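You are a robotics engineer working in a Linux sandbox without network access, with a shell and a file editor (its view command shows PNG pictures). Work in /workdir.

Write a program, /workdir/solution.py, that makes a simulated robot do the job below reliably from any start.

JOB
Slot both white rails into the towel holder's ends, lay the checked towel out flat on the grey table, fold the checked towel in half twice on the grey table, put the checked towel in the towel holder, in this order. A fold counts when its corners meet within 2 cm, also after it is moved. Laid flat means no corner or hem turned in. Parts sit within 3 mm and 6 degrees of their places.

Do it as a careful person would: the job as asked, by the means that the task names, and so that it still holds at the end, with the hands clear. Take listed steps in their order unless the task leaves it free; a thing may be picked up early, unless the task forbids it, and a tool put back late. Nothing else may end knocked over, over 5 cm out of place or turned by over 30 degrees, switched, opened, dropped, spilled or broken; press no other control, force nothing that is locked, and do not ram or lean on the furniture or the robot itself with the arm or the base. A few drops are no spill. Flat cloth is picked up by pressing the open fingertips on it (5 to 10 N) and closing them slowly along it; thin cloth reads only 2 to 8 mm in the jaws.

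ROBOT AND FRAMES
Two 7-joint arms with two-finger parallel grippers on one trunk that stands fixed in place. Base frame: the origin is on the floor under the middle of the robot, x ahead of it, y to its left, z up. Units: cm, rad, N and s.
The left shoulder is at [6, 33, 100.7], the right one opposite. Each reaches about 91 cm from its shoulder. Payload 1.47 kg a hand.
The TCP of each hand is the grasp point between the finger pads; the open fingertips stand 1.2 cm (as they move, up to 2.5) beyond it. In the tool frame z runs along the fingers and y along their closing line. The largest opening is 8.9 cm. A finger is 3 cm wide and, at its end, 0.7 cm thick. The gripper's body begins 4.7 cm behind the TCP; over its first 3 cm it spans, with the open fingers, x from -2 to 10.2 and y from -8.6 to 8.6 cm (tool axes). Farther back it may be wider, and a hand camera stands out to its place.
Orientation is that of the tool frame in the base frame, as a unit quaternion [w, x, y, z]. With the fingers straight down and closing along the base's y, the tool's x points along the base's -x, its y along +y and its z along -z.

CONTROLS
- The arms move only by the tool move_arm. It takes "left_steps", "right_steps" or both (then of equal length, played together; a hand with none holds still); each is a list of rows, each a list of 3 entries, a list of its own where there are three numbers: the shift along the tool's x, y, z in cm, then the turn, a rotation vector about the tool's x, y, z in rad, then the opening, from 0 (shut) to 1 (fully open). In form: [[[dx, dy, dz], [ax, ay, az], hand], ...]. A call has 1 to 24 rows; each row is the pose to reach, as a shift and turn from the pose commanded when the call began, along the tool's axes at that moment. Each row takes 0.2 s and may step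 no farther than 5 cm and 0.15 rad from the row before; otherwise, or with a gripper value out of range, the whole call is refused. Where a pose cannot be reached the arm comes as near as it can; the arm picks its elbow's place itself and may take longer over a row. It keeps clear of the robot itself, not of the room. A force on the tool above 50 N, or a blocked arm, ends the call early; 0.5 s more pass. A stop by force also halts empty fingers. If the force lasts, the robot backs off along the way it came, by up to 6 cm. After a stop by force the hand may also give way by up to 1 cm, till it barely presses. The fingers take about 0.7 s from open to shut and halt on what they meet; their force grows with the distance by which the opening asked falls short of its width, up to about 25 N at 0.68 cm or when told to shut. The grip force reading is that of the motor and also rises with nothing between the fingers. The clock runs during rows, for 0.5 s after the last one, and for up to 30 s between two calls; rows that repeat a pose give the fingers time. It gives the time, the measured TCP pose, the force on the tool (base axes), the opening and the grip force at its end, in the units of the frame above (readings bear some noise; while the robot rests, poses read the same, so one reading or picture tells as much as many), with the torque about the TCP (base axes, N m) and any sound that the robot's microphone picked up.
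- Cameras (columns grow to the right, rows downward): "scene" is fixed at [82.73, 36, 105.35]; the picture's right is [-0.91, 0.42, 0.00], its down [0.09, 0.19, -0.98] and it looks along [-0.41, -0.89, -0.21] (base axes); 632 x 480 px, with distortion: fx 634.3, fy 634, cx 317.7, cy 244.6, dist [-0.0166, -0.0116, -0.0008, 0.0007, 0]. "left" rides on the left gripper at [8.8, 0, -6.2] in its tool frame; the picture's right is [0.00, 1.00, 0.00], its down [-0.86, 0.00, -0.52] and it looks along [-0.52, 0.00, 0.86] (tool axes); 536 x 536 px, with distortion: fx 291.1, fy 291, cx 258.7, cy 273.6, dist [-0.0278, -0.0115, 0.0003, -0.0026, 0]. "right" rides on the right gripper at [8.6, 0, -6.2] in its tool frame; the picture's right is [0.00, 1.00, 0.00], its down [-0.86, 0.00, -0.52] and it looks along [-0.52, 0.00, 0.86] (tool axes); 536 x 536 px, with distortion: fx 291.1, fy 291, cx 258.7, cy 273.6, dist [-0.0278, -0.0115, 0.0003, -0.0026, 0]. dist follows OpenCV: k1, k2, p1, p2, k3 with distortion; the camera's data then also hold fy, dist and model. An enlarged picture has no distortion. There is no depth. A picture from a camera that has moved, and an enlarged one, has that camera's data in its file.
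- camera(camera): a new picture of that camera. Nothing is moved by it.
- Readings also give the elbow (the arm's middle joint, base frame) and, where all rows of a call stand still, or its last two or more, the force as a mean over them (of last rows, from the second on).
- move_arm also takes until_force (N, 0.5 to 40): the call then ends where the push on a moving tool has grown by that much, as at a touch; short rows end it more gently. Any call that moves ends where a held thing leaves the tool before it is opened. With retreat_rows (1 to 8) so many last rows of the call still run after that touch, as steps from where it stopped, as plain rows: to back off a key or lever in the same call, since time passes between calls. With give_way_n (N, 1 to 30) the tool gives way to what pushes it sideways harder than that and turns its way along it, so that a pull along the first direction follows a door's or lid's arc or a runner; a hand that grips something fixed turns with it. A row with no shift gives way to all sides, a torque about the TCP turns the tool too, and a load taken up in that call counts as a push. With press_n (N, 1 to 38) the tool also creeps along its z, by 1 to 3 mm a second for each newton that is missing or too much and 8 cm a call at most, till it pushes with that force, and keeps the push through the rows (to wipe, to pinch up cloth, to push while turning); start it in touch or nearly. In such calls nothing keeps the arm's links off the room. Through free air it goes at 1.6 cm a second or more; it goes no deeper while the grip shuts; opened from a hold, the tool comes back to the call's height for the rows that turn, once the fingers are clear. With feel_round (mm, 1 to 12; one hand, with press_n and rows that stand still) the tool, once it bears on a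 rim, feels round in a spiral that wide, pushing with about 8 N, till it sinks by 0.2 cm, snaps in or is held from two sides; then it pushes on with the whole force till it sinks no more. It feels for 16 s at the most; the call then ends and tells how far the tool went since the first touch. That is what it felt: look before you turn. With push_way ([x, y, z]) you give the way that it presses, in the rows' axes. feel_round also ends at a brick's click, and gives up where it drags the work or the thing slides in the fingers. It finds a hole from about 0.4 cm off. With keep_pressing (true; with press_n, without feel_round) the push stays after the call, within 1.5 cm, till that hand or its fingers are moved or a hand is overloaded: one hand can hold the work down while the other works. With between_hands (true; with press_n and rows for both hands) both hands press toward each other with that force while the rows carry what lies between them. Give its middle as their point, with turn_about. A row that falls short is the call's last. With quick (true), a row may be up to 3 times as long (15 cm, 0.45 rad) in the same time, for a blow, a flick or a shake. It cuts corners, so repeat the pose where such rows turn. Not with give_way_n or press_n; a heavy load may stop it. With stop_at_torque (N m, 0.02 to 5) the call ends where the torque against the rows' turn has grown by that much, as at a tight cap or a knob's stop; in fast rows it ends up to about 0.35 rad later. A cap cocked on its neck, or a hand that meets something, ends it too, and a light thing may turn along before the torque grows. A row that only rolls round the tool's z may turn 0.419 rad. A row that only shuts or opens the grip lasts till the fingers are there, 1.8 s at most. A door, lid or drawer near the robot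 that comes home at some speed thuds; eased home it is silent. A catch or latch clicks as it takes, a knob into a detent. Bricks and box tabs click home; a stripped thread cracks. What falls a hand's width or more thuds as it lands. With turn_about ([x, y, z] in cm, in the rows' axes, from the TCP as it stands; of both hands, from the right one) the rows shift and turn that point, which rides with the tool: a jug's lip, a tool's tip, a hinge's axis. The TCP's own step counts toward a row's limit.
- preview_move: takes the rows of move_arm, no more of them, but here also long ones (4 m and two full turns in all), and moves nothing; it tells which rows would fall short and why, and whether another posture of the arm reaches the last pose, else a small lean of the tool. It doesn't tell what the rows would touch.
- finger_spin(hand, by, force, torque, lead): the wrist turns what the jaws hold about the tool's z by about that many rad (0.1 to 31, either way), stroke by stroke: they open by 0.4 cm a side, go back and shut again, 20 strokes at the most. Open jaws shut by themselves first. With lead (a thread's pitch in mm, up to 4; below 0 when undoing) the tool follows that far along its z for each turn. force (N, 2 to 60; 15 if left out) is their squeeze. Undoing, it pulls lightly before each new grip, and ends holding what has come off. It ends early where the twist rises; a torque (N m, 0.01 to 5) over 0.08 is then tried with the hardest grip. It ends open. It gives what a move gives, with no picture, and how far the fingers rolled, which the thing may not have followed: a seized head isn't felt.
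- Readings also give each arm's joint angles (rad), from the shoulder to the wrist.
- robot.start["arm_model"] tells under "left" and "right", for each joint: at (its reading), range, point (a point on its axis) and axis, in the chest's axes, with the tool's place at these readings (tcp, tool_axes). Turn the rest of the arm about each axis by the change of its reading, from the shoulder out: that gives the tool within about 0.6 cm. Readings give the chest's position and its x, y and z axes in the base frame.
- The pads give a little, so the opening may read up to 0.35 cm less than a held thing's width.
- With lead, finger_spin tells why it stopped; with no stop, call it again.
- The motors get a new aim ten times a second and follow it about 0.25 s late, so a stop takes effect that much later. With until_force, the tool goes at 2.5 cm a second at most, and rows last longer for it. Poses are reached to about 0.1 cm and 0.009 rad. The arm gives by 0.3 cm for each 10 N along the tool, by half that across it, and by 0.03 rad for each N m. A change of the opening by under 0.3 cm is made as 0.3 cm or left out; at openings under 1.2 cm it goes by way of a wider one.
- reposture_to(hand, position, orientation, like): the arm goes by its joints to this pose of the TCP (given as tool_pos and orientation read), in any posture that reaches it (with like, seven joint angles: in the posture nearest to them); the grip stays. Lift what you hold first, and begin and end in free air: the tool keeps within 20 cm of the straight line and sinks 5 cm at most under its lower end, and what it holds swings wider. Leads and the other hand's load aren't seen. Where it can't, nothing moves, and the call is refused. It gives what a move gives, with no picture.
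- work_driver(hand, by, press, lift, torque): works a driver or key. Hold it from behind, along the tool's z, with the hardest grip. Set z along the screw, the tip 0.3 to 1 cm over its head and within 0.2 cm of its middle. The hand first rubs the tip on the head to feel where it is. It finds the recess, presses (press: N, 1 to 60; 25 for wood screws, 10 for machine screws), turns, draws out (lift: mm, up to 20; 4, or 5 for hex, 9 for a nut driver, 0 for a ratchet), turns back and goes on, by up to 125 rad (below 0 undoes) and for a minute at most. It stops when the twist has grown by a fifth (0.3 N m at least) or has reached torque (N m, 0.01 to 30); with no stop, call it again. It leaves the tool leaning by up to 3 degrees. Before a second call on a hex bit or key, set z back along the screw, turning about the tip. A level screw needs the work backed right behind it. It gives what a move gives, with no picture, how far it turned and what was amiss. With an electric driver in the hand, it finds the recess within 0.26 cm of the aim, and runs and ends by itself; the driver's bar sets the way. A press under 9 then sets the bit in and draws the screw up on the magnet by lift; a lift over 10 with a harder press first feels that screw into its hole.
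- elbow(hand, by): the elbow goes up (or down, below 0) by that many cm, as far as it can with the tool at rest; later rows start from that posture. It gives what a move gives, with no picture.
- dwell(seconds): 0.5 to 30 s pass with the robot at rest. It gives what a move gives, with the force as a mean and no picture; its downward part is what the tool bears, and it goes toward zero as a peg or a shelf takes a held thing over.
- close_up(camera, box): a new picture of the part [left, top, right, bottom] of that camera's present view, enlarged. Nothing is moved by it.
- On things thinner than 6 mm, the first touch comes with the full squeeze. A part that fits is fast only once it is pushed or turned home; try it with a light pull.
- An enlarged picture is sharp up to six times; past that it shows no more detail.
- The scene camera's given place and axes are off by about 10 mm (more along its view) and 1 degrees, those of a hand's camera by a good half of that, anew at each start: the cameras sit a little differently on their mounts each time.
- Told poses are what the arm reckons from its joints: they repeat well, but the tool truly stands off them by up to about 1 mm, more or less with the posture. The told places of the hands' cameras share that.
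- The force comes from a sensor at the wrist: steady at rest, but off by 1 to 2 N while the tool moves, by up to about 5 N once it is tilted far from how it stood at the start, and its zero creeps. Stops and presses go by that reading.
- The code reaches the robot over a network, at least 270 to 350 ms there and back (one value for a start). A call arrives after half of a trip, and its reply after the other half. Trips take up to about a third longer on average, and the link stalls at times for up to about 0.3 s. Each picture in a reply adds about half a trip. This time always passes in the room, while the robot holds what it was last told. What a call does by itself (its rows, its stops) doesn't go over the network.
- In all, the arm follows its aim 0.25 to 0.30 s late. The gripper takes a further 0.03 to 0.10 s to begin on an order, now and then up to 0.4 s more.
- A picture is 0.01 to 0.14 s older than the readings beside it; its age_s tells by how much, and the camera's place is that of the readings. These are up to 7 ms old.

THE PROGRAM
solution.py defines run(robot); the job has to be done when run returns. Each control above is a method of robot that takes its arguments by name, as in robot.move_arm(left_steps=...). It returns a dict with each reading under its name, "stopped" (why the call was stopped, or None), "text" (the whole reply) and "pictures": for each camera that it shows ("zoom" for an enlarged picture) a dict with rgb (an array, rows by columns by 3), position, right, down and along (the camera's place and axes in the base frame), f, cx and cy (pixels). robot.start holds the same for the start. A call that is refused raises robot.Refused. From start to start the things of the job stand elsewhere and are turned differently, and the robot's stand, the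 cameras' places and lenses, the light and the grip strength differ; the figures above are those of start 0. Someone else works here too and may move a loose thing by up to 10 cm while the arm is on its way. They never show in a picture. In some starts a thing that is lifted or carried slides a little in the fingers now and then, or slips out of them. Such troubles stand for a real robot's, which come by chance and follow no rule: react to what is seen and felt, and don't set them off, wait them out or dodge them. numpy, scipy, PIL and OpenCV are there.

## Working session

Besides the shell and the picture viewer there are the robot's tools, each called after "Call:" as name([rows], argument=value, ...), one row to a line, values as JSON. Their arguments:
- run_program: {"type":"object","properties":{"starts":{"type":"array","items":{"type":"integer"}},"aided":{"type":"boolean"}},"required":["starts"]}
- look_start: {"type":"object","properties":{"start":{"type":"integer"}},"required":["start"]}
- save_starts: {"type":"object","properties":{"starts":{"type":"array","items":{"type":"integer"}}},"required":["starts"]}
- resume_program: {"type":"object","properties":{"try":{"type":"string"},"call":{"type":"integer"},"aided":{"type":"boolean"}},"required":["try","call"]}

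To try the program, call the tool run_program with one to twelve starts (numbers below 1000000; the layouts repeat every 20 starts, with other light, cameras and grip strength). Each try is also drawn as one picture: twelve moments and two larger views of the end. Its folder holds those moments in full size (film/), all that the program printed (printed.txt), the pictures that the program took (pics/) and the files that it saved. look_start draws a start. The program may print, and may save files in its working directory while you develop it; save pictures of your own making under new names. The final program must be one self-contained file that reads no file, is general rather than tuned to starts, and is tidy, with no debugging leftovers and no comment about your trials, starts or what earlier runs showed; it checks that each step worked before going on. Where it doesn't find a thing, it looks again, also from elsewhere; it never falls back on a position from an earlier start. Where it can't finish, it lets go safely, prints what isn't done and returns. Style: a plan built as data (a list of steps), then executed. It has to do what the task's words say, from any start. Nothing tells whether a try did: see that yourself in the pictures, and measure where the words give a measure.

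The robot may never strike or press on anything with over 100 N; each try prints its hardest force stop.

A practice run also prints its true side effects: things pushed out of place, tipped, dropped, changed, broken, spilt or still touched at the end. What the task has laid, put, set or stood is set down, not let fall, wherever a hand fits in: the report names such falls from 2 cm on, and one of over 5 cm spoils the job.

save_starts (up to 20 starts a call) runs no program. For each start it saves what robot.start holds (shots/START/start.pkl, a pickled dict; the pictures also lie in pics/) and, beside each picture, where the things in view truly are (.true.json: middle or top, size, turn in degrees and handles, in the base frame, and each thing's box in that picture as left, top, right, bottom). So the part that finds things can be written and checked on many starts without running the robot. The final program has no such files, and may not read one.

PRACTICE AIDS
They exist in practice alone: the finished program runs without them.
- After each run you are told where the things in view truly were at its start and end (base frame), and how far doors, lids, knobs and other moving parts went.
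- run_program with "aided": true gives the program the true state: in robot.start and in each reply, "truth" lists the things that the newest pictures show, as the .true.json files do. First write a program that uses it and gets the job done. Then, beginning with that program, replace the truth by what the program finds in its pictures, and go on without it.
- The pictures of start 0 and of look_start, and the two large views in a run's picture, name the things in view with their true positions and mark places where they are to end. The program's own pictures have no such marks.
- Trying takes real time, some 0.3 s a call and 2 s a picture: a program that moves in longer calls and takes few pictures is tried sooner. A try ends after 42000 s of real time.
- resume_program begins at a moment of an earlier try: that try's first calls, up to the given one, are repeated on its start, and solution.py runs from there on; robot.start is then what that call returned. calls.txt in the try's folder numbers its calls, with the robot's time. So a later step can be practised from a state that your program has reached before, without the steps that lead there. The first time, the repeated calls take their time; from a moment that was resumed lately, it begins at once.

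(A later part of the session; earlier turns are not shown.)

```bash
cd /workdir; cat src/60_towel.py
```

```text
# ---------------------------------------------------------------- spreading the towel

SIDE = {"left": 1, "right": -1}
PRESS = 7.0
PINCH_GAP, PINCH_DEPTH, PINCH_INSET = 4.3, 4.1, 1.7
CORNER_DEPTH = {"left": 3.3, "right": PINCH_DEPTH}
HOVER_Z = TABLE_Z + 9
CORNER_DROP, HEM_DROP = 52.0, 47.0
CLOSEST_LOW, CLOSEST_HIGH, UPRIGHT_REACH, LEANING_REACH = 22.0, 13.0, 70.5, 85.0
EASY_TWIST, DRAG_HALF, BLUNT, EAR = 1.7, 14.0, 0.75, 1.2
PEEL = ((4, 5), (11, 8), (19, 6), (24, 3.5), (19, 7), (11, 9), (4, 6), (0.8, 2))
ONE_LAYER, ONE_FOLD, MANY_LAYERS = 0.09, 0.17, 0.65
CAMERAS_INWARD = {"left": PI / 2, "right": 3 * PI / 2}
Needs = collections.namedtuple("Needs", "turns zones spans")
LANE = Needs((-0.05, 0.55), (("anything", 5, (24, 24, 17, 17)), ("low things", 6, (24, 24, 17, 17)), ("tall things", 2, (9, 28, 19, 19))),
             ((SHOULDER["left"], (22, 12), 46, 74), (SHOULDER["right"], (22, -12), 46, 74)))


class TowelHands:
    """The ways in which the hands take cloth up and let it go. turns holds each hand's yaw against the way ahead."""

    def __init__(self, arms):
        self.arms = arms
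        self.turns = dict.fromkeys(HANDS, PI)

    def pair(self, spot, half, height, lean=0.0, gap=0.0):
        """Both hands side by side across a spot, their fingertips so high over the table.

        They lean ahead alike: by the given angle, or as far as the reach of either needs.
        """
        points, way = {hand: at_height(spot.at(0, SIDE[hand] * half), TABLE_Z + height) for hand in HANDS}, heading(spot.angle)
        needed = max(lean_to_reach(hand, points[hand] + [0, 0, 2.5], way=way) @ way for hand in HANDS)
        return {hand: fingertips_at(hand, points[hand], spot.angle + self.turns[hand], gap, max(lean, min(needed, 0.8)) * way)
                for hand in HANDS}

    def work_jaws(self, hands, gaps, rise=0.0, **options):
        """Takes the jaws through these openings; opening jaws keep their tips at one height."""
        start = {hand: (self.arms.pos(hand) + [0, 0, rise], self.arms.axes(hand)) for hand in hands}
        self.arms.play([{hand: (pos + axes[:, 2] * max(tip_length(gaps[0]) - tip_length(gap), 0), axes, gap)
                         for hand, (pos, axes) in start.items()} for gap in gaps], **options)

    def descend(self, leg, ground=TABLE_Z):
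        """Lowers the hands to the cloth; they stop where they meet something."""
        if not self.arms.go(leg, step=1.2, until_force=8) and max(self.arms.fingertips(hand)[2] for hand in leg) > ground + 3:
            self.raise_hands(leg)
            raise Missed("the fingers met something on their way to the towel")

    @staticmethod
    def over(places, z, gap):
        """The leg that has the fingertips at this height over their places, each a point and a yaw."""
        return {hand: fingertips_at(hand, at_height(point, z), yaw, gap) for hand, (point, yaw) in places.items()}

    def touch_down(self, places, gap, ground=TABLE_Z):
        self.arms.go(self.over(places, HOVER_Z, gap), rest=1)
        self.descend(self.over(places, TABLE_Z + 0.4, gap), ground)

    def pinch(self, places, gap, least=ONE_FOLD, most=math.inf, ground=TABLE_Z):
        """Presses the open fingertips on the cloth and closes them along it."""
        arms = self.arms
        self.touch_down(places, gap, ground)
        self.work_jaws(places, [gap, *np.linspace(gap, 1.4, 6), 0.0], press_n=PRESS)
        log("pinch", [(hand, arms.fingertips(hand), arms.width(hand), arms.force(hand)[2], arms.here(hand).lean) for hand in places])
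        if any(excess(arms.width(hand), least, most) for hand in places):
            self.unpinch(places, gap, HOVER_Z)
            raise Missed("a pinch caught too little cloth or too much")
        arms.holding |= set(places)

    def unpinch(self, hands, gap, z=HOVER_Z + 6):
        """Opens the jaws while they press, which draws the pinched ridge flat again, and lifts the hands."""
        self.arms.holding -= set(hands)
        self.work_jaws(hands, [0.0] * 3 + [*np.linspace(1.4, gap, 7), gap], press_n=PRESS)
        self.raise_hands(hands, z)

    def move(self, *legs, **options):
        """Moves with cloth in the jaws, and makes sure that it is still there."""
        whole_way = self.arms.go(*legs, **options)
        log("  moved", self.arms.readings["t"], [(hand, self.arms.fingertips(hand), self.arms.width(hand)) for hand in sorted(self.arms.holding)])
        if any(self.arms.width(hand) < 0.07 for hand in self.arms.holding):
            raise Slipped("the towel has left the jaws")
        return whole_way

    def release(self, hands):
        self.arms.holding -= set(hands)
        self.arms.go({hand: self.arms.shifted(hand, 0, PINCH_GAP) for hand in hands})
        self.raise_hands(hands)

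    def raise_hands(self, hands, z=HOVER_Z + 6):
        arms = self.arms
        arms.go({hand: arms.shifted(hand, np.array([0, 0, max(0.0, z - arms.fingertips(hand)[2])])) for hand in hands})

    def swing(self, stroke, rows=6):
        """Swings the hanging towel by this stroke and back, in so many rows, so that corners caught in its folds fall out."""
        start = {hand: (self.arms.pos(hand), self.arms.axes(hand)) for hand in self.arms.holding}
        self.arms.play([{hand: (pos + at_height(stroke * (1 - math.cos(phase)) / 2, 0), axes, 0.0) for hand, (pos, axes) in start.items()}
                        for phase in np.arange(1, 3 * rows + 1) * 2 * PI / rows], quick=True)
        self.arms.settle(1.0)


class Spreader(TowelHands):
    """Finds the towel, opens it out and lays it flat.

    As long as they are known, hems is the way along which its hems lie, and top_corner a true corner that lies on top.
    ears holds the ways in which those corners point that were tucked under before the towel was turned over.
    """

    def __init__(self, arms, eye):
        super().__init__(arms)
        self.eye = eye
        self.holder = self.table = self.lane = self.where = self.cloth = self.half = self.hems = self.top_corner = None
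        self.strung_out = self.hem_near = False
        self.ears = []

    def survey(self, holder):
        """Finds the towel and the free part of the table, and chooses the lane in which it is to lie."""
        middle = np.array([52.0, holder.centre[1] + 40])
        views = [self.eye.look(middle + [0, aside], 55) for aside in (-10, 14)]
        self.holder, self.table = holder, Table(views, middle, holder)
        self.lane = next(self.table.spots(*LANE))
        self.where = self.lane.centre

    def follow(self, holder):
        """Surveys the table afresh if the holder has been moved."""
        if np.linalg.norm(holder.to_world(BOX_CORNERS * HOLDER_SIZE)[:, None] - self.holder.to_world(BOX_CORNERS * HOLDER_SIZE), axis=2).min(1).max() > 1.5:
            self.survey(holder)

    def observe(self, distance=46, z=CLOTH_Z):
        """The whole towel as seen from above; it is looked for all round where it was last."""
        self.arms.park(["left"])
        others = [self.lane.centre, self.holder.centre[:2], self.lane.at(-10, 25), self.lane.at(20), self.lane.at(-20)]
        for _ in range(8):
            try:
                view = self.eye.look(self.where, distance)
                cloth = Cloth(view, self.where, self.table.edge, z)
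                dump("cloth", (view, self.where))
            except Trouble:
                if not others:
                    raise
                self.where, distance = others.pop(0), 55
                continue
            self.where = cloth.centre
            if not len(cloth.cut_at):
                self.cloth = cloth
                log("cloth", cloth.centre, cloth.area, [round(c.flaw, 1) for c in cloth.corners()[:4]])
                return cloth
            self.where, distance = 0.8 * cloth.centre + 0.2 * cloth.cut_at.mean(0), min(distance + 5, 58)
        raise Trouble("the towel could not be brought into view")

    def glance(self, point, height):
        """The towel near a point, seen from the right while the left hand holds it."""
        self.arms.go({"right": fingertips_at("right", at_height(point + [0, -2], TABLE_Z + height), PI / 2, FULL_GAP)}, rest=1)
        view = self.eye.snap()
        dump("cloth", (view, point))
        truth()
        return Cloth(view, point, self.table.edge)

    def corner_grips(self, hand, corner, extra):
        """The ways to pinch a corner, each a cost, a point, a yaw and the turn that then points the cloth at the other hand.

        The jaws close along an edge, as the weave runs.
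        """
        lane, lead, other = self.lane, corner.inward, self.arms.here(HANDS[hand == "left"])
        if hand == "right":
            lead = max([lead, *corner.edges], key=lambda way: way @ (self.arms.fingertips("left")[:2] - corner.tip))
        for (along, across), half_turns in itertools.product((corner.edges, corner.edges[::-1]), (0, 1)):
            point = corner.tip + (CORNER_DEPTH[hand] + extra / 2) * along + (PINCH_INSET + extra) * across
            yaw = nearest_turn(angle_of(along) - PI / 2 + half_turns * PI, easy_yaw(hand, point), 2 * PI)
            aim = fingertips_at(hand, at_height(point, TABLE_Z), yaw, PINCH_GAP)
            tight = 1 - self.table.room(Spot(point, yaw).border(10.5, 4, 7.5, 7.5), "tall things").min()
            far = stretch(hand, aim.pos, orientation(yaw, aim.lean)) - WRIST_RANGE
            crowded = 12 - math.dist(point - LENS[0] * heading(yaw), other.pos[:2] - LENS[0] * heading(other.yaw))
            easy = easy_yaw(hand, lane.at(-8, SIDE[hand] * 14))
            wanted = nearest_turn(yaw + lane.angle - SIDE[hand] * PI / 2 - angle_of(lead), easy if hand == "left" else yaw, 2 * PI)
            held = np.clip(wanted, easy - EASY_TWIST, easy + EASY_TWIST)
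            yield (0.15 * (yaw - easy_yaw(hand, point))**2 + 12 * abs(aim.lean @ along) +
                   1.5 * aim.lean @ aim.lean + max(tight, 0) + max(far, 0) + max(crowded, 0) / 3 + max(2 - self.table.room(point), 0) +
                   abs(wanted - held) + 0.3 * abs(along @ lead)), point, yaw, held - lane.angle

    def pinch_corner(self, hand, find_corners, complaint):
        """Pinches the handiest corner that is found, and gives it. After a miss it looks again, tries another way and asks less of the grip."""
        tried = []
        for extra, least, most in ((0.0, ONE_FOLD, MANY_LAYERS), (0.0, ONE_LAYER, MANY_LAYERS), (1.2, ONE_LAYER, math.inf)):
            ways = [(2 * corner.flaw + cost + sum(4 * math.cos(yaw - old_yaw)**2 + 1 for old, old_yaw in tried if math.dist(old, point) < 7),
                     corner, point, yaw, turn)
                    for corner in find_corners() for cost, point, yaw, turn in self.corner_grips(hand, corner, extra)]
            if not ways:
                raise Trouble(complaint)
            corner, point, yaw, self.turns[hand] = min(ways, key=lambda way: way[0])[1:]
            log("grip", hand, point, yaw, self.turns[hand])
            with contextlib.suppress(Missed, OutOfReach):
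                self.pinch({hand: (point, yaw)}, PINCH_GAP, least, most)
                return corner
            self.raise_hands([hand])
            tried.append((point, yaw))
        raise Trouble("the towel's corner cannot be pinched")

    def tips(self, hand, point, height):
        return {hand: fingertips_at(hand, at_height(point, TABLE_Z + height), self.lane.angle + self.turns[hand], 0.0)}

    def abreast(self, ahead, half, height):
        return self.pair(self.lane.moved(ahead), half, height)

    def distances(self, spot, half):
        """How far the hands would be from their shoulders, on either side of a spot."""
        return [np.linalg.norm(spot.at(0, SIDE[hand] * half) - SHOULDER[hand][:2]) for hand in HANDS]

    def nearest(self, ahead, half, least):
        """The place along the lane, no nearer than ahead, that keeps both hands so far from their shoulders."""
        while min(self.distances(self.lane.moved(ahead), half)) < least:
            ahead += 1
        return ahead

    def fetch(self, cloth):
        """Brings a towel that lies in or by the holder back to the lane, if possible by a corner."""
        arms, top = self.arms, self.top_corner
        points, depth = cloth.chart.points[cloth.mask], ndimage.distance_transform_edt(cloth.mask)[cloth.mask] * cloth.chart.cell
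        to_rim = abs((abs(self.holder.to_local(at_height(points, TABLE_Z))[:, :2]) - [SLOT_OFFSET - 2, HOLDER_SIZE[1] / 2]).max(1))
        if top:
            merit = 3 * np.minimum(to_rim, 3.8) - np.linalg.norm(points - top.tip - [PINCH_INSET + 0.3, PINCH_DEPTH] @ top.edges, axis=1)
        else:
            merit = np.minimum(to_rim, 8) + np.minimum(depth, 4)
        point, self.hems, self.top_corner = points[np.argmax(merit)], None, None
        self.pinch({"right": (point, closing_yaw("right", point, heading(self.holder.angle)))}, PINCH_GAP if top else 6.0, ground=RIM_Z)
        self.turns["right"] = PI
        self.move({"right": arms.shifted("right", at_height((cloth.centre - point) / 2, 48))}, self.tips("right", self.lane.at(-5, -5), 55), step=3)
        self.put_down()

    def heap_corners(self):
        """The corners of the towel as it lies. If it has been strung out, the end that hung lowest is a true one."""
        cloth = self.observe()
        if self.top_corner and cloth.gap_to(self.top_corner.tip) > 3:
            self.top_corner = None
        if (abs(self.holder.to_local(at_height(cloth.centre, TABLE_Z))[:2]) < HOLDER_SIZE[:2] / 2 + 6).all():
            self.fetch(cloth)
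            cloth = self.observe()
        self.arms.park(["right"])
        if self.top_corner:
            return [self.top_corner]
        corners, tail = cloth.corners(), cloth.tip_toward(-heading(self.lane.angle))
        return corners + [replace(tail, flaw=min(tail.flaw, 0.4) if self.strung_out else 9.0)]

    def take_corner(self):
        """Takes a corner with the left hand, and notes whether its hem will hang on the robot's side of the diagonal."""
        edges = self.pinch_corner("left", self.heap_corners, "no corner of the towel is in sight").edges
        self.hem_near = self.hems is not None and abs(edges[0] @ self.hems) > abs(edges[1] @ self.hems)
        log("hem near", self.hem_near, self.hems)
        self.strung_out, self.hems, self.top_corner = False, None, None

    def swing_by_corner(self, hand):
        middle = self.lane.at(-6)
        stroke = 24 * SIDE[hand] * left_of(outward(hand, middle))
        self.move({hand: self.arms.shifted(hand, np.array([0, 0, 12]))}, self.tips(hand, middle - stroke / 2, CORNER_DROP + 5), step=3, rest=1)
        self.swing(stroke)

    def take_diagonal(self):
        """Hangs the towel from the left hand, brushes its lowest corner along the table and takes that with the right."""
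        line = Spot(self.lane.at(-9, -3), self.lane.angle + 1.1).moved(26)
        self.swing_by_corner("left")
        self.move(self.tips("left", line.at(-39), CORNER_DROP + 4), step=2.5, rest=3)
        self.move(self.tips("left", line.at(-37), CORNER_DROP), self.tips("left", line.at(-21), CORNER_DROP - 6),
< truncated lines 260-264 >
...e.centre))
            return [corner] if math.dist(corner.tip, line.centre) > 22 else []

        self.pinch_corner("right", tail, "the towel does not hang from a corner")

    def tauten(self, spot):
        """Draws the hands apart till the cloth between them pulls; gives half of a span that is just short of that."""
        self.move({"right": self.arms.shifted("right", np.array([0, 0, 8]))}, self.pair(spot, 11.3, 32), step=3)
        self.move(self.pair(spot, 26, 32), step=0.5, until_force=4)
        span = np.linalg.norm(self.arms.fingertips("left") - self.arms.fingertips("right"))
        log("taut", span, self.arms.force("left"), self.arms.force("right"))
        return span / 2 - 0.5

    def lay_flaps(self, spot, way):
        """Lays the two corners that hang between the hands on the table, and frees the right hand.

        They point ahead (way 1) or back (-1), so that the one that ends the left hand's hem lies on top.
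        """
        line = spot.moved(0, self.half - 24.5)
        self.move(self.pair(line.moved(8), self.half, 37), step=2.5, rest=1)
        self.arms.settle()
        self.swing(-9 * heading(line.angle), 4)
        self.move(self.pair(line.moved(16 * way), self.half, 33), step=2, rest=2)
        self.arms.settle()
        self.move(*[self.pair(line.moved(ahead * way), self.half, height) for ahead, height in ((-5, 22), (-16, 11))], step=2.5)
        with contextlib.suppress(OutOfReach):
            self.move({**self.tips("left", spot.at(-15 * way, 24), 12 - way), **self.tips("right", spot.at(-17 * way, -11), 2)}, step=2.5)
        self.release(["right"])

    def take_hem(self):
        """Stretches the diagonal, and then trades the right hand's corner for the one next to the left hand's.

        If only the other corner lies open, the left hand lets go, so that the work can start afresh from that one.
        """
        spot, way = self.lane.moved(self.nearest(-21, 11, CLOSEST_LOW) + 17), -1 if self.hem_near else 1

        def next_corner():
            corners = self.glance(spot.at(2 * way, 3), 30).corners()
            log("flaps", [(np.round(spot.locate(c.tip), 1), c.flaw) for c in corners[:5]])
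            found = [corner for corner in corners if corner.flaw < 4 and math.dist(spot.locate(corner.tip) * np.array([0.7, 1]), (way, 9)) < 8.5]
            if not found and corners and corners[0].flaw < 1:
                self.move({"left": self.arms.shifted("left", [0, 0, TABLE_Z + 2 - self.arms.fingertips("left")[2]])}, step=2)
                self.release(["left"])
                self.hems = heading(spot.angle + 0.6 * way)
            return found

        self.half = self.tauten(spot.moved(-2))
        if self.half > TOWEL_WIDTH / 2:
            self.lay_flaps(spot, way)
            self.pinch_corner("right", next_corner, "no corner lies next to the held one")
            self.half = self.tauten(spot.moved(-2))
        if excess(self.half, TOWEL_WIDTH / 2 - 7, TOWEL_WIDTH / 2):
            raise Trouble("the corners in hand do not end one hem")

    def hang(self):
        """Lifts the towel clear by both hands and swings it out."""
        self.move(self.abreast(self.nearest(-24, self.half, CLOSEST_LOW) + 14, self.half, HEM_DROP + 2), step=3, rest=1)
        self.swing(-14 * heading(self.lane.angle))

    def lay_back(self):
        """Lays the towel down toward the robot, so that its free hem lies open; the rest piles up at the lane's near end."""
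        half, lane = self.half, self.lane
        self.hang()
        start = self.farthest(half, 73)
        run = min(start - 20 - self.nearest(-26, half, CLOSEST_LOW), 36)
        path = [(start - 20, 38), (start - 20 - run, 38 - run), (start - 20 - run + min(36 - run, 6), 2)]
        self.move(self.abreast(start, half, HEM_DROP), step=2.5, rest=3)
        self.arms.settle()
        self.move(*[self.abreast(ahead, half, height) for ahead, height in path], step=2.5)
        self.release(HANDS)
        self.where, self.hems = lane.at(start - 17 - run / 2), left_of(heading(lane.angle))

    def drag(self, spot, half, distance):
        """Presses the closed fingertips on the cloth beside a spot, and draws it so far ahead."""
        def over(ahead, height, wider=0):
            return self.pair(spot.moved(ahead), half + wider, height)

        if max(self.distances(spot.moved(max(distance, 0)), half)) > LEANING_REACH:
            raise Missed("the towel cannot be drawn so far")
        self.turns = dict(CAMERAS_INWARD)
        self.arms.go(over(-5, 20, 3), over(0, 7), rest=1)
        self.descend(over(0, 0.4))
        self.arms.go(*[over(ahead, 0.1) for ahead in [0, 0, *np.linspace(0, distance, min(8 + round(abs(distance)), 22))]], press_n=PRESS)
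        log("dragged", [(hand, self.arms.fingertips(hand), self.arms.force(hand), self.arms.here(hand).lean) for hand in HANDS])
        self.raise_hands(HANDS)
        self.where = self.where + distance * heading(spot.angle)

    def farthest(self, half, reach):
        """The last place along the lane that keeps both hands within this reach of their shoulders."""
        return max(ahead for ahead in range(-20, 27) if max(self.distances(self.lane.moved(ahead), half)) < reach)

    def lay_away(self, aside):
        """Lays the towel down away from the robot, and undoes the pinches by opening the jaws while they press.

        aside is how far the middle between the hands lies to the left of the towel's.
        """
        def at(ahead, height, lean=0.0):
            return self.pair(self.lane.moved(ahead, aside), self.half, height, lean)

        start = self.nearest(-33, self.half, CLOSEST_HIGH)
        end = min(self.farthest(self.half, UPRIGHT_REACH - 2), max(start + 47, 15))
        self.move(at(start, 45), step=2, rest=3)
        self.move(at(start + 2, 42), at(start + 14, 36.5), at(end - 1, 3.2, 0.6), step=2.5)
        self.arms.holding.clear()
        self.arms.go(at(end - 1.6, 0.6, 0.6), at(end, 0.5, 0.45), at(end, 0.4), step=0.8)
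        self.unpinch(HANDS, PINCH_GAP + 0.5)
        self.where = self.lane.at(end - 19)

    def inset(self, cloth, hem, hand):
        """How far from the towel's side a hand pinches the hem: farther in if that corner is turned in or lies by something."""
        corner = hem.moved(0, SIDE[hand] * TOWEL_WIDTH / 2)
        for inset in PINCH_INSET + np.array([0, 2.7, 4.7])[int(cloth.gap_to(corner.centre) > 1.2):]:
            if self.table.room(corner.moved(-PINCH_DEPTH, -SIDE[hand] * inset).border(4, 4, 1.5, 1.5), "low things").min() > 0.9:
                break
        return inset

    def take_far_hem(self):
        """Lifts the towel by its far hem; gives how far the middle between the hands lies to the left of the hem's.

        A hem beyond the upright hands' reach is drawn nearer first.
        """
        for _ in range(4):
            hem = self.cloth.hem_toward(heading(self.lane.angle))
            if hem is None:
                raise Trouble("the towel's far hem does not lie open")
            insets = {hand: self.inset(self.cloth, hem, hand) for hand in HANDS}
            aside = (insets["right"] - insets["left"]) / 2
            spot, half = hem.moved(-PINCH_DEPTH, aside), (TOWEL_WIDTH - sum(insets.values())) / 2
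            self.half, self.turns = half - 0.2, dict(CAMERAS_INWARD)
            beyond = max(self.distances(spot, half)) - UPRIGHT_REACH
            log("relay", hem.centre, hem.angle, insets, beyond)
            if beyond > 0:
                self.drag(hem.moved(-15), DRAG_HALF - 1.5, -1.1 * beyond - 3)
            else:
                self.arms.go(self.pair(spot.moved(-5), half + 2, 20, gap=PINCH_GAP))
                with contextlib.suppress(Missed):
                    self.pinch({hand: (spot.at(0, SIDE[hand] * half), spot.angle + self.turns[hand]) for hand in HANDS}, PINCH_GAP)
                    self.move(self.pair(spot.moved(-5), self.half, 12), step=3)
                    return aside
            self.observe()
        raise Trouble("the towel's far hem cannot be pinched")

    def relay(self):
        """Takes the towel by its far hem and lays it out."""
        aside = self.take_far_hem()
        self.hang()
        self.lay_away(aside)

    def turn_over(self):
        """Lays the towel down on its other face, so that what was tucked under comes to lie on top."""
        log("turn over")
        self.ears = [2 * self.lane.angle + PI - spot.angle for spot in self.blunt_corners()]
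        self.take_far_hem()
        self.lay_back()

    def far_hem(self):
        """The middle of the laid towel's far hem, facing outward, and how far a part of that hem lags behind."""
        cloth = self.cloth
        right, left = sorted(sorted(cloth.quadrangle()[0], key=lambda corner: self.lane.locate(corner)[0])[2:],
                             key=lambda corner: self.lane.locate(corner)[1])
        hem = Spot((left + right) / 2, angle_of(left - right) - PI / 2)
        right, *between, left = (cloth.outline[np.argsort(np.linalg.norm(cloth.outline - hem.at(0, aside), axis=1))[:20]].mean(0)
                                 for aside in np.linspace(-DRAG_HALF, DRAG_HALF, 9))
        hem = Spot((left + right) / 2, angle_of(left - right) - PI / 2)
        if math.cos(hem.angle - self.lane.angle) < 0.9:
            raise Missed("the towel lies askew")
        log("far hem", hem.centre, hem.angle, np.linalg.norm(left - right), [hem.locate(point)[0] for point in between])
        return hem, -min(hem.locate(point)[0] for point in between)

    def smooth(self):
        """Draws the towel straight, and to the middle of the lane, by the very edge of its far hem."""
        hem = self.far_hem()[0]
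        slack = TOWEL_LENGTH - side_lengths(self.cloth.quadrangle()[0])[::2].min()
        short = TOWEL_LENGTH / 2 - self.lane.locate(hem.centre)[0]
        log("smooth", slack, short)
        self.drag(hem.moved(-0.8), DRAG_HALF, np.clip(max(short, slack + 2), 3, 16))

    def uncurl(self):
        """If a part of the far hem stands up, draws the towel back, so that it falls over outward."""
        hem, lag = self.far_hem()
        if lag > 0.55:
            self.drag(hem.moved(-15), DRAG_HALF - 1.5, -4.5)
        else:
            self.smooth()

    def turn_out(self, spot, run):
        """Passes a fingertip outward closely over a corner, which lays over a tip that is turned in on top.

        If that tip still stands, the jaws take it and peel the corner back by it, which bends it the other way.
        """
        def cost(hand, yaw):
            room = self.table.room(Spot(spot.centre, yaw).border(10.5, 4, 7.5, 7.5), "tall things").min()
            return (excess(math.dist(spot.centre, SHOULDER[hand][:2]), 30, UPRIGHT_REACH - 5) + max(1 - room, 0) +
                    abs(nearest_turn(yaw - easy_yaw(hand, spot.centre), 0, 2 * PI)))

        hand, yaw = min(itertools.product(HANDS, (spot.angle + PI / 2, spot.angle - PI / 2)), key=lambda way: cost(*way))

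        def over(inward, height, gap=0.0):
            return {hand: fingertips_at(hand, at_height(spot.at(-inward), TABLE_Z + height), yaw, gap)}

        self.arms.park([HANDS[hand == "left"]])
        with contextlib.suppress(OutOfReach):
            self.arms.go(over(run, 15), over(run, 5))
            self.descend(over(run, 0.7))
            log("flick", hand, spot.centre, run, self.arms.fingertips(hand), self.arms.here(hand).lean)
            self.arms.go(over(0.6, 0.7), step=0.6, until_force=5)
            self.arms.go(over(0.6, 2.5), over(EAR, 2.5, 3.5), rest=2)
            self.descend(over(EAR, 0.35, 3.5))
            self.arms.go(*[over(EAR, 0.35, gap) for gap in (2.8, 2.1, 1.4, 0.0)], rest=2)
            log("ear", self.arms.fingertips(hand), self.arms.width(hand))
            if self.arms.width(hand) > 0.05:
                self.arms.go(*[over(*stage) for stage in PEEL], step=2, rest=1)
                log("peeled", self.arms.width(hand))
        self.release([hand])

    def blunt_corners(self):
        """Those corners of the laid towel that look blunt or are known to be bent, each facing outward."""
        corners = self.cloth.quadrangle()[0]
        spots = [Spot(corner, angle_of(unit(corner - before) + unit(corner - after)))
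                 for corner, before, after in zip(corners, np.roll(corners, 1, 0), np.roll(corners, -1, 0))]
        return [spot for spot in spots
                if BLUNT - 0.1 < self.cloth.gap_to(spot.centre) < 5 or any(math.cos(spot.angle - way) > 0.8 for way in self.ears)]

    def turn_out_corners(self):
        spots, self.ears = self.blunt_corners(), []
        for spot in spots:
            self.turn_out(spot, 2.5 + 2 * self.cloth.gap_to(spot.centre))

    def is_flat(self):
        corners, stray = self.observe().quadrangle()
        truth()
        log("flat?", side_lengths(corners), stray, [self.cloth.gap_to(corner) for corner in corners], corners.ravel())
        return stray < BLUNT and (abs(side_lengths(corners) - [TOWEL_LENGTH + 0.15, TOWEL_WIDTH] * 2) < [0.65, 0.9] * 2).all()

    def lay_flat(self):
        """Lays the towel down and smooths it, again and again, till it is seen to be flat."""
        remedies = ([self.relay, self.uncurl, self.smooth, self.turn_out_corners, self.turn_over] * 3)[:-1]
        self.ears = []
        while not self.is_flat() or self.ears:
            if not remedies:
                raise Trouble("the towel does not come to lie flat")
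            with contextlib.suppress(Missed):
                remedies.pop(0)()

    def string_out(self, hand):
        """Lays the towel that hangs from this hand along the lane, so that its lowest end lies open."""
        start = self.nearest(-27, 0, CLOSEST_LOW)
        end = max(ahead for ahead in range(-20, 21) if np.linalg.norm(self.lane.at(ahead) - SHOULDER[hand][:2]) < 82)
        self.swing_by_corner(hand)
        self.move(self.tips(hand, self.lane.at(start), CORNER_DROP + 4), step=2.5, rest=3)
        self.move(*[self.tips(hand, self.lane.at(ahead), height)
                    for ahead, height in ((start + 2, CORNER_DROP), (start + 18, CORNER_DROP - 7), (end, 2.5))], step=2.5)
        self.strung_out, self.hems = True, None

    def put_down(self):
        """Frees the hands. If one still holds the towel, it first strings it out in the lane."""
        arms = self.arms
        keepers = [hand for hand in HANDS if hand in arms.holding and arms.width(hand) > 0.07][:1]
        arms.holding = set(keepers)
        others = [hand for hand in HANDS if hand not in keepers]
        self.where, self.top_corner, self.turns = self.lane.centre, None, dict.fromkeys(HANDS, PI)
        with contextlib.suppress(OutOfReach):
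            self.release(others)
        arms.park(others)
        for hand in keepers:
            with contextlib.suppress(Slipped, OutOfReach):
                self.string_out(hand)
            self.release([hand])
        arms.park(keepers)
```

```bash
cd /workdir; cat src/50_cloth.py | sed -n 1,185p; sed -n 1,58p src/70_folds.py
```

```text
# ---------------------------------------------------------------- seeing the towel and the free table

TOWEL_LENGTH, TOWEL_WIDTH = 47.2, 33.2
CLOTH_Z = TABLE_Z + 0.2
OUTLINE_STEP = 0.15
TRUE_CORNER = 1.5
CHECK_SIZE = 5.93
Stripes = collections.namedtuple("Stripes", "corner ways offsets stray")


def is_yellow(tones):
    return (tones[..., 1] > 0.38) & (tones[..., 1] > 1.9 * tones[..., 0])


def fit_line(points):
    """A point on the line through the points, its direction from the first to the last, and their scatter."""
    middle = points.mean(0)
    _, spread, ways = np.linalg.svd(points - middle, full_matrices=False)
    return middle, ways[0] * math.copysign(1.0, ways[0] @ (points[-1] - points[0])), spread[1] / math.sqrt(len(points))


def crossing(one, other):
    """Where two lines, each a point and a direction, meet."""
    return one[0] + one[1] * ((other[0] - one[0]) @ left_of(other[1])) / (one[1] @ left_of(other[1]) + 1e-9)


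def side_lengths(corners):
    return np.linalg.norm(corners - np.roll(corners, -1, 0), axis=1)


@dataclass
class Corner:
    """A pointed place of the towel's outline; its edges lead anticlockwise and clockwise from the tip.

    The lower the flaw, the more it looks like a true corner that lies flat.
    """
    tip: np.ndarray
    edges: np.ndarray
    flaw: float

    @property
    def inward(self):
        return unit(self.edges.sum(0))


class Cloth:
    """The towel as one picture shows it, taken to lie at height z. Short of x = brink, the ground is the floor."""

    def __init__(self, view, near, brink, z=CLOTH_Z):
        self.chart = chart = Chart(near, 42, 0.14)
        self.tones, seen = chart.draw(view, z)
        self.yellow = is_yellow(self.tones) & seen
        warmth = ndimage.gaussian_filter(self.tones[..., 0] + self.tones[..., 1], 0.7)
        light, share = (ndimage.gaussian_filter(layer, 7) for layer in (self.tones[..., 2] * self.yellow, 1.0 * self.yellow))
        striped = ((warmth > 0.13) & (self.tones[..., 0] < 0.18) & ((self.tones[..., 2] + 0.25) * share > light) &
                   chart.grown(self.yellow, 1.2) & seen & (chart.points[..., 0] > brink + 1))
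        mask = (striped | self.yellow) & (warmth > cv2.dilate(warmth, chart.disc(0.3)) / 2)
        patches = chart.patches(chart.tidy(mask, 0.55, 0.15), 25)
        if not patches:
            raise Trouble("the towel is not in sight")
        self.mask = ndimage.binary_fill_holes(patches[0])
        self.area = self.mask.sum() * chart.cell**2
        self.centre = chart.points[self.mask].mean(0)
        self.unseen = chart.grown(~seen, 0.8)
        self.cut_at = chart.points[self.mask & self.unseen]
        self.outline = self._trace()

    def _trace(self):
        """Evenly spaced points round the towel, anticlockwise."""
        contour = max(cv2.findContours(self.mask.astype(np.uint8), cv2.RETR_EXTERNAL, cv2.CHAIN_APPROX_NONE)[0], key=len)
        points = ndimage.gaussian_filter1d(self.chart.place(contour[:, 0]), 1.2, axis=0, mode="wrap")
        if cv2.contourArea(points.astype(np.float32), oriented=True) < 0:
            points = points[::-1]
        run = np.concatenate([[0], np.cumsum(np.linalg.norm(np.diff(points, axis=0), axis=1))])
        return np.stack([np.interp(np.arange(0, run[-1], OUTLINE_STEP), run, column) for column in points.T], axis=1)

    def at(self, layer, points):
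        column, row = np.moveaxis(np.clip(self.chart.pixel(points).round().astype(int), 0, self.chart.size - 1), -1, 0)
        return layer[row, column]

    def corners(self):
        """The pointed places of the outline, the most corner-like first."""
        span = round(2.5 / OUTLINE_STEP)
        before, after = self.outline - np.roll(self.outline, span, 0), np.roll(self.outline, -span, 0) - self.outline
        turns = np.arctan2(before[:, 0] * after[:, 1] - before[:, 1] * after[:, 0], (before * after).sum(1))
        peaks = np.flatnonzero((turns > 0.7) & (turns == ndimage.maximum_filter1d(turns, 2 * span, mode="wrap")))
        return sorted((self._corner(k) for k in peaks if not self.at(self.unseen, self.outline[k])),
                      key=lambda corner: corner.flaw)

    def _corner(self, index):
        """A true corner is square and sharp, and holds one plain, evenly lit check with a stripe on each side."""
        steps = np.arange(round(0.7 / OUTLINE_STEP), round(5.5 / OUTLINE_STEP))
        lines = [fit_line(self.outline.take(index + side * steps, axis=0, mode="wrap")) for side in (1, -1)]
        edges, tip = np.array([line[1] for line in lines]), self.outline[index]
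        bluntness = np.linalg.norm(crossing(*lines) - tip)
        if bluntness < 1.2:
            tip = crossing(*lines)
        grid = tip + np.moveaxis(np.meshgrid(*[np.arange(1.2, 6.7, 0.2)] * 2, indexing="ij"), 0, -1) @ edges
        yellow, light = self.at(self.yellow, grid), self.at(self.tones[..., 2], grid)
        flaws = [abs(edges[0] @ edges[1]) / 0.4, max(line[2] for line in lines) / 0.3, bluntness / 1.5,
                 (1 - yellow[:12, :12].mean()) / 0.2, light[:12, :12].std() / 0.15,
                 yellow[12:, :12].mean(1).min(), yellow[:12, 12:].mean(0).min()]
        return Corner(tip, edges, float(np.linalg.norm(flaws)))

    def tip_toward(self, way):
        """The most corner-like place at the end of the towel that reaches farthest this way."""
        tip = self.outline[np.argmax(self.outline @ way)]
        for corner in self.corners():
            if (tip - corner.tip) @ way < (6 if corner.flaw < TRUE_CORNER else 1.5):
                return corner
        around = self.chart.points[self.mask]
        inward = angle_of(around[np.linalg.norm(around - tip, axis=1) < 6].mean(0) - tip)
        return Corner(tip, np.array([heading(inward - PI / 4), heading(inward + PI / 4)]), 3.0)

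    def side_line(self, start, way, length):
        """The line that fits the outline beside a stretch from start along way, and how far the outline covers that."""
        offsets = self.outline - start
        along = offsets @ way
        near = np.flatnonzero((along > 1) & (along < length) & (abs(offsets @ left_of(way)) < 0.7 + 0.12 * along))
        if len(near) < 10:
            return (start, way, math.inf), 0.0
        return fit_line(self.outline[near[np.argsort(along[near])]]), len(near) * OUTLINE_STEP

    def hem_toward(self, way):
        """The middle of a hem that lies open this way, facing outward, or None. Its corners may be turned in a little."""
        for corner, side in itertools.product(self.corners(), (1, -1)):
            along = corner.edges[0 if side > 0 else 1]
            if corner.flaw > TRUE_CORNER + 1 or side * left_of(along) @ way > -0.75:
                continue
            (point, along, scatter), covered = self.side_line(corner.tip, along, TOWEL_WIDTH - 6)
            outward = -side * left_of(along)
            start = point + along * ((corner.tip - point) @ along)
            band = (self.outline[abs((self.outline - start) @ outward + 4) < 4] - start) @ along
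            first = max(band.min(), -2) if corner.flaw > 1 else 0
            log("hem?", corner.tip, corner.flaw, scatter, covered, band.max() - first)
            if scatter < 0.75 and covered > TOWEL_WIDTH - 12 and -3.5 < band.max() - first - TOWEL_WIDTH < 1.5:
                return Spot(start + along * (first + TOWEL_WIDTH / 2), angle_of(outward))
        return None

    def gap_to(self, point):
        return np.linalg.norm(self.outline - point, axis=1).min()

    def quadrangle(self):
        """The corners of the four-sided figure that fits the outline, anticlockwise from the start of a long side.

        Also gives how far the outline strays from that figure.
        """
        corners = rectangle(*self.chart.box_round(self.mask))
        for _ in range(3):
            lines = []
            for start, end in zip(corners, np.roll(corners, -1, 0)):
                along = (self.outline - start) @ unit(end - start)
                aside = abs((self.outline - start) @ left_of(unit(end - start)))
                near = (along > 1.5) & (along < np.linalg.norm(end - start) - 1.5) & (aside < 4)
                if near.sum() < 10:
                    return corners, math.inf
                lines.append(fit_line(self.outline[near]))
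            corners = np.array([crossing(lines[k - 1], lines[k]) for k in range(4)])
        border = np.concatenate([np.linspace(start, end, 40) for start, end in zip(corners, np.roll(corners, -1, 0))])
        gaps = np.linalg.norm(border[:, None] - self.outline, axis=2)
        return corners, max(gaps.min(1).max(), gaps.min(0).max() - 0.3)

    def stripes(self, ahead):
        """The two sets of stripes near the outline's corner that lies ahead and to the right.

        Each set has a way that leads inward across it, and an offset from that corner. stray is the white area that is in neither.
        """
        chart, corners, yellowness = self.chart, self.quadrangle()[0], self.tones[..., 1]
        corner = corners[np.argmax(corners @ heading(ahead - PI / 4))]
        near = ~chart.grown(~self.mask, 1.0) & (np.linalg.norm(chart.points - corner, axis=-1) < 19)
        white = chart.points[near & (yellowness < 0.6 * np.median(yellowness[self.mask]))] - corner
        ways, offsets = np.zeros((2, 2)), np.zeros(2)
        for k, inward in enumerate((ahead + PI, ahead + PI / 2)):
            trials = [heading(inward + turn) for turn in np.linspace(-0.12, 0.12, 49)]
            counts = np.array([np.histogram(white @ way % CHECK_SIZE, 120, (0, CHECK_SIZE))[0] for way in trials], float)
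            best, place = np.unravel_index(ndimage.gaussian_filter1d(counts, 6, mode="wrap").argmax(), counts.shape)
            ways[k], offsets[k] = trials[best], (place + 0.5) / 120 * CHECK_SIZE
        off_stripe = abs((white @ ways.T - offsets + CHECK_SIZE / 2) % CHECK_SIZE - CHECK_SIZE / 2).min(1) > 0.7
        return Stripes(corner, ways, offsets, off_stripe.sum() * chart.cell**2)


@dataclass
class Spot:
    """A place on the table with a direction that counts as ahead."""
    centre: np.ndarray
# ---------------------------------------------------------------- folding the towel

CREASE_GAP, RIDGE_GAP, RIDGE_STANDS = 4.8, 5.1, 3.1
HEM_INSET, CLOSED_INSET = 1.8, 1.0
RIDGE_SHIFTS = {"left": (-0.2, -0.6, 0.2), "right": (0.2, 0.55, -0.2)}
RIDGE_LIFT = 4.0
TWO_LAYERS = (0.325, 1.0)
RUN_UP, LOW_LEAN, RETREAT = 14.0, 0.75, 2.8


@dataclass
class Fold:
    """How a fold is made: the hands pinch the crease at both ends, lift it and lay it down toward the robot.

    turn is the hands' yaw against the way ahead, and landing tells what the place needs where the towel is laid.
    lean is how far the hands lie back as the towel first touches: the less it bends there, the less its layers shift.
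    """
    double: bool
    turn: float
    lean: float
    landing: Needs


FIRST_FOLD = Fold(False, PI / 2, 0.6, Needs(
    (0.5, 1.1),
    (("anything", 3.5, (12, 15, 17, 17)), ("low things", 2, (18, 0, 18, 17)), ("tall things", 2, (22, 20, 25, 17))),
    ((SHOULDER["left"], (10, 0), 40, 67), (SHOULDER["right"], (-10, 0), 34, 67), (SHOULDER["right"], (-19, 15), 28, 99),
     (SHOULDER["right"], (-11, -15), 34, 99),
     (np.zeros(2), (-19, 15), 28, 99), (SHOULDER["left"], (23, 15), 40, 78), (SHOULDER["right"], (23, -15), 40, 78))))
SECOND_FOLD = Fold(True, 3 * PI / 2, 1.4, Needs(
    (-0.35, 0.1),
    (("anything", 5, (9, 15, 14, 12)), ("low things", 2, (20, 0, 13, 13)), ("tall things", 2, (22, 9, 13, 21))),
    ((SHOULDER["left"], (20, 10), 40, 77), (SHOULDER["right"], (20, -10), 40, 77), (SHOULDER["left"], (-8, 10), 50, 99),
     (SHOULDER["right"], (-8, -10), 45, 99), (np.zeros(2), (-8, 0), 46, 99))))

Outline = collections.namedtuple("Outline", "ground distance length width turn")
HALF = Outline(TABLE_Z + 0.4, 36, TOWEL_WIDTH, TOWEL_LENGTH / 2, PI / 2)
QUARTER = Outline(TABLE_Z + 0.8, 30, TOWEL_LENGTH / 2, TOWEL_WIDTH / 2, 0.0)
STOWED = QUARTER._replace(ground=FLOOR_Z + 0.8)
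CORNER_PLAY, STRAY_WHITE = 2.0, 6.0


class Folder(TowelHands):
    """Folds the flat towel. packet is where it lies after a fold, facing its hems.

    The flat towel's far right corner stays on top through both folds; margins tells how far the stripes run from it.
    """

    def __init__(self, arms, spreader):
        super().__init__(arms)
        self.spreader = spreader
        self.packet = self.crease = self.half = self.flap = self.margins = None

    def find_crease(self, fold):
        """Finds the line that halves the towel's long sides; gives where the hands are to pinch it, along those sides."""
        corners = self.spreader.cloth.quadrangle()[0]
        ends, sides = (corners[[0, 2]] + corners[[1, 3]]) / 2, corners[[0, 3]] - corners[[1, 2]]
        left, right = HEM_INSET, CLOSED_INSET if fold.double else HEM_INSET
```

```bash
cd /workdir; cat src/80_stow.py; sed -n 1,146p src/20_view.py | grep -n -E "def |class " ; cat dev/tools.py | head -20
```

```text
# ---------------------------------------------------------------- putting the folded towel in the holder

PACKET_LENGTH, PACKET_WIDTH, PACKET_THICKNESS = TOWEL_LENGTH / 2, TOWEL_WIDTH / 2, 0.3
SLIDE_PRESS, SLIDE_LEAD, GATE_GAP = 4.0, 3.5, 4.2
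SCOOP_OUTSIDE, ARCH_FOOT, GRIP_DEPTH, PIN_DEPTH, ALL_LAYERS = 1.5, 2.6, 3.45, 4.65, (0.42, 1.1)
TOW_LOW, TOW_HIGH, TOW_LEAN = 9.0, 12.2, -0.15
TAIL_HOME, TAIL_RADIUS = 7.6, 8.0


def packet_border(spot):
    return spot.border(PACKET_LENGTH / 2, PACKET_LENGTH / 2, PACKET_WIDTH / 2, PACKET_WIDTH / 2)


def handier_turn(spots):
    """How far the right wrist must twist to close the jaws along each of these spots, and its yaw against them."""
    return min((max(abs(nearest_turn(spot.angle + turn - easy_yaw("right", spot.centre), 0, 2 * PI)) for spot in spots), turn)
               for turn in (PI / 2, -PI / 2))


@dataclass
class Route:
    """How the folded towel is towed to its home: it comes in askew by bend, and its tail follows an arc."""
    home: Spot
    bend: float

    def tail(self, share):
        """Where the part that trails on the ground is, with this share of the bend still to go."""
        bend = share * self.bend
        return Spot(self.home.at(TAIL_HOME + TAIL_RADIUS * abs(math.sin(bend)), math.copysign(TAIL_RADIUS * (1 - math.cos(bend)), bend)),
                    self.home.angle + bend)

    def gate(self):
        """Where the towel lies before the holder when the tow begins."""
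        entry = self.tail(1)
        rim = max(entry.locate(corner)[0] for corner in rectangle(self.home.centre, self.home.angle, *HOLDER_SIZE[:2]))
        return entry.moved(rim + GATE_GAP + PACKET_LENGTH / 2)

    def lead(self, share):
        """How far the hand is ahead of the tail, and how high.

        It keeps low while the towel crosses the rim askew, lest the layers fan out; then it rises, lest the tail tips over inward.
        """
        askew = np.clip((abs(share * self.bend) - 0.15) / 0.45, 0, 1)
        return 9 + 3 * askew, TOW_HIGH + askew * (TOW_LOW - TOW_HIGH)

    def tow(self):
        """The hand's places on the way, each with a height and a lean."""
        end = self.home.moved(GRIP_DEPTH + 0.7 - PACKET_LENGTH / 2)
        swing = [(self.tail(share).moved(-self.lead(share)[0]), self.lead(share)[1], TOW_LEAN) for share in np.linspace(1, 0, 6)]
        return [(swing[0][0].moved(9), *swing[0][1:]), *swing, (end.moved(1.6), 6.5, TOW_LEAN), (end.moved(0.1), 3.0, 0.0), (end.moved(-0.2), 1.7, 0.0)]


class Stower(TowelHands):
    """Tows the folded towel into the holder. Its loose end never hangs, so that its layers stay as they are.

    Its spots face from the towel's closed edge, where all layers are joined, to that loose end.
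    """

    def __init__(self, arms, folder, work):
        super().__init__(arms)
        self.folder, self.spreader, self.work = folder, folder.spreader, work
        self.route = None

    def confirm_holder(self):
        self.work.confirm()
        self.spreader.follow(self.work.holder)

    def slide_path(self, gate):
        start = self.folder.packet
        swing = nearest_turn(gate.angle - start.angle, 0, 2 * PI)
        return [Spot(start.centre + share * (gate.centre - start.centre), start.angle + share * swing) for share in np.linspace(0, 1, 7)]

    def route_cost(self, route):
        table, gate = self.spreader.table, route.gate()
        path, edge = self.slide_path(gate), gate.moved(GRIP_DEPTH / 2 - PACKET_LENGTH / 2)
        spans = [math.dist(point, SHOULDER["right"][:2]) for point in (gate.at(-SLIDE_LEAD), edge.centre)]
        twist = max(handier_turn(path)[0], handier_turn([edge] + [spot for spot, _, _ in route.tow()])[0])
        crowded = max(max(1 - table.room(packet_border(spot), "low things").min(),
                          -table.room(spot.moved(-SLIDE_LEAD).border(9, 9, 11, 11), "tall things").min(), 0) for spot in path[1:])
        return (3 * route.bend**2 + excess(np.array(spans), 25, UPRIGHT_REACH - 1).max()**2 / 2 + 20 * max(twist - 2.2, 0) + 5 * crowded +
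                max(1 - table.room(packet_border(gate)).min(), 0)**2 / 4)

    def slide(self, gate):
        """Presses the open fingertips on the towel, and slides it over the table to the gate."""
        arms, path = self.arms, self.slide_path(gate)
        turn = handier_turn(path)[1]

        def over(spot, z):
            return {"right": fingertips_at("right", at_height(spot.at(-SLIDE_LEAD), z), spot.angle + turn, FULL_GAP)}

        arms.go(over(path[0], HOVER_Z), rest=1)
        self.descend(over(path[0], TABLE_Z + 1.0))
        arms.go(over(path[0], TABLE_Z + 0.6), rest=3, press_n=SLIDE_PRESS)
        arms.go(*[over(spot, arms.fingertips("right")[2]) for spot in path[1:]], step=1.5, press_n=SLIDE_PRESS)
        log("slid", arms.fingertips("right"), arms.force("right"), arms.here("right").lean)
        self.raise_hands(["right"])
        self.spreader.where, self.folder.packet = gate.centre, gate

    def line_up(self):
        """Chooses the route into the holder, and slides the towel till it is seen to lie at its gate."""
        holder = self.work.holder
        self.route = min((Route(Spot(holder.centre[:2], holder.angle + half_turns * PI), bend)
                          for half_turns in (0, 1) for bend in np.linspace(-1.5, 1.5, 61)), key=self.route_cost)
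        gate = self.route.gate()
        log("route", self.route.home.centre, math.degrees(self.route.home.angle), self.route.bend, gate.centre, self.route_cost(self.route))
        for _ in range(4):
            packet = self.folder.packet
            log("at gate?", gate.locate(packet.centre), nearest_turn(packet.angle - gate.angle, 0, 2 * PI))
            if math.dist(packet.centre, gate.centre) < 1.2 and math.cos(packet.angle - gate.angle) > 0.995:
                return
            self.slide(gate)
            self.folder.check(QUARTER)
        raise Trouble("the folded towel does not follow the hand")

    def scoop(self):
        """Takes the closed edge. After a miss it lets go, looks again and takes more of the towel, or less."""
        shifts = [0.0, 0.45, -0.45]
        while shifts:
            edge = self.folder.packet.moved(shifts.pop(0) - side_lengths(self.spreader.cloth.quadrangle()[0])[::2].mean() / 2)
            self.gather(edge)
            if not excess(self.arms.width("right"), *ALL_LAYERS):
                self.arms.holding.add("right")
                return
            if self.arms.width("right") > ALL_LAYERS[1]:
                shifts.reverse()
            self.let_go(edge.moved(GRIP_DEPTH), 0.7)
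            self.folder.locate(QUARTER)
            truth()
        raise Missed("the jaws do not catch the layers of the folded towel neatly")

    def gather(self, edge):
        """Gathers all layers at an edge into the right hand.

        One finger pins them while the other pushes them up into an arch from outside. The jaws then rise, and shut on that arch.
        """
        arms = self.arms
        self.turns["right"] = handier_turn([edge] + [spot for spot, _, _ in self.route.tow()])[1]

        def pose(outer, inner, height):
            """The hand tilts so that the outer finger is on the table while the inner one is on the cloth."""
            tilt = PACKET_THICKNESS / (PIN_DEPTH - min(outer, ARCH_FOOT) + FINGER_THICKNESS)
            return self.towing(edge.moved((outer + inner) / 2), height, tilt, inner - outer)

        arms.go(pose(-SCOOP_OUTSIDE, PIN_DEPTH, 9), rest=1)
        self.descend(pose(-SCOOP_OUTSIDE, PIN_DEPTH, 0.4))
        arms.go(*[pose(outer, PIN_DEPTH, 0) for outer in [-SCOOP_OUTSIDE] * 3 + [*np.linspace(-SCOOP_OUTSIDE, ARCH_FOOT, 11)]], press_n=PRESS)
        log("scooping", arms.fingertips("right"), arms.width("right"), arms.force("right"), arms.here("right").lean)
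        arms.settle()
        arms.go(*[pose(ARCH_FOOT, PIN_DEPTH, 0.8)] * 2, *[pose(GRIP_DEPTH - half, GRIP_DEPTH + half, 0.75) for half in (0.7, 0.0)], rest=1)
        log("scoop", arms.fingertips("right"), arms.width("right"))
        arms.go(self.towing(edge.moved(GRIP_DEPTH - 0.3), 2.5), step=1, rest=1)

    def towing(self, spot, height, lean=0.0, gap=0.0):
        return {"right": fingertips_at("right", at_height(spot.centre, TABLE_Z + height), spot.angle + self.turns["right"], gap,
                                       lean * heading(spot.angle))}

    def let_go(self, spot, height):
        """Opens the jaws with the inner finger standing still, so that the gathered edge unrolls."""
        self.arms.holding.clear()
        self.arms.go(self.towing(spot, height), *[self.towing(spot.moved(0.5 - gap / 2), height, gap=gap) for gap in np.linspace(1.3, 4.8, 6)], rest=2)
        self.raise_hands(["right"])

    def tow(self):
        grip, path = self.folder.packet.moved(GRIP_DEPTH - PACKET_LENGTH / 2), self.route.tow()
        self.move(self.towing(grip.moved(-3), TOW_LOW, TOW_LEAN), step=1.5, rest=3)
        self.move(*[self.towing(*place) for place in path[:2]], step=1.5, rest=2)
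        self.move(*[self.towing(*place) for place in path[2:]], step=1.4, rest=1)
        log("stow force", self.arms.force("right"))
        self.arms.settle()
        self.let_go(*path[-1][:2])
        self.spreader.where, self.folder.packet = self.route.home.centre, self.route.home

    def check(self):
        """Sees that the towel lies inside the holder, still folded."""
        self.folder.check(STOWED)
        log("in holder", self.route.home.locate(self.folder.packet.centre), self.folder.packet.angle - self.route.home.angle)
        corners = at_height(self.spreader.cloth.quadrangle()[0], FLOOR_Z)
        if (abs(self.work.holder.to_local(corners)[:, :2]) > [SLOT_OFFSET, HOLDER_SIZE[1] / 2]).any():
            raise Trouble("the towel is not wholly inside the holder")


8:def tone(colours):
13:class View:
16:    def __init__(self, picture, mount, hand_open=True):
29:    def pose(self, mount=None):
34:    def project(self, points, mount=None):
45:    def clear(self, pixels):
53:    def colours(self, pixels):
58:    def tones(self, points):
64:class Eye:
67:    def __init__(self, arms):
71:    def snap(self):
76:    def aim_at(target, distance, yaw):
86:    def look(self, target, distance, yaw=PI / 2):
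98:class Chart:
101:    def __init__(self, centre, half, cell):
107:    def draw(self, view, z=TABLE_Z):
110:    def place(self, pixels):
114:    def pixel(self, points):
117:    def disc(self, radius):
121:    def tidy(self, mask, close, clean):
126:    def grown(self, mask, radius):
129:    def patches(self, mask, least_area):
135:    def box_round(self, mask):
141:    def fill(self, polygon):
import json, cv2, numpy as np, math
def load(path):
    path=path.replace('.png','')
    d=json.load(open(path+'.json')); d={k:(np.array(v,float) if isinstance(v,list) else v) for k,v in d.items()}
    d['rgb']=cv2.imread(path+'.png')[...,::-1].copy(); return d
def ray(pic,uv):
    uv=np.atleast_2d(np.array(uv,float))
    K=np.array([[pic['f'],0,pic['cx']],[0,pic.get('fy',pic['f']),pic['cy']],[0,0,1]])
    n=cv2.undistortPoints(uv.reshape(-1,1,2),K,np.array(pic.get('dist',np.zeros(5)),float)).reshape(-1,2)
    return n[:,:1]*pic['right']+n[:,1:]*pic['down']+pic['along']
def plane(pic,uv,z):
    r=ray(pic,uv); return pic['position']+r*((z-pic['position'][2])/r[:,2])[:,None]
```

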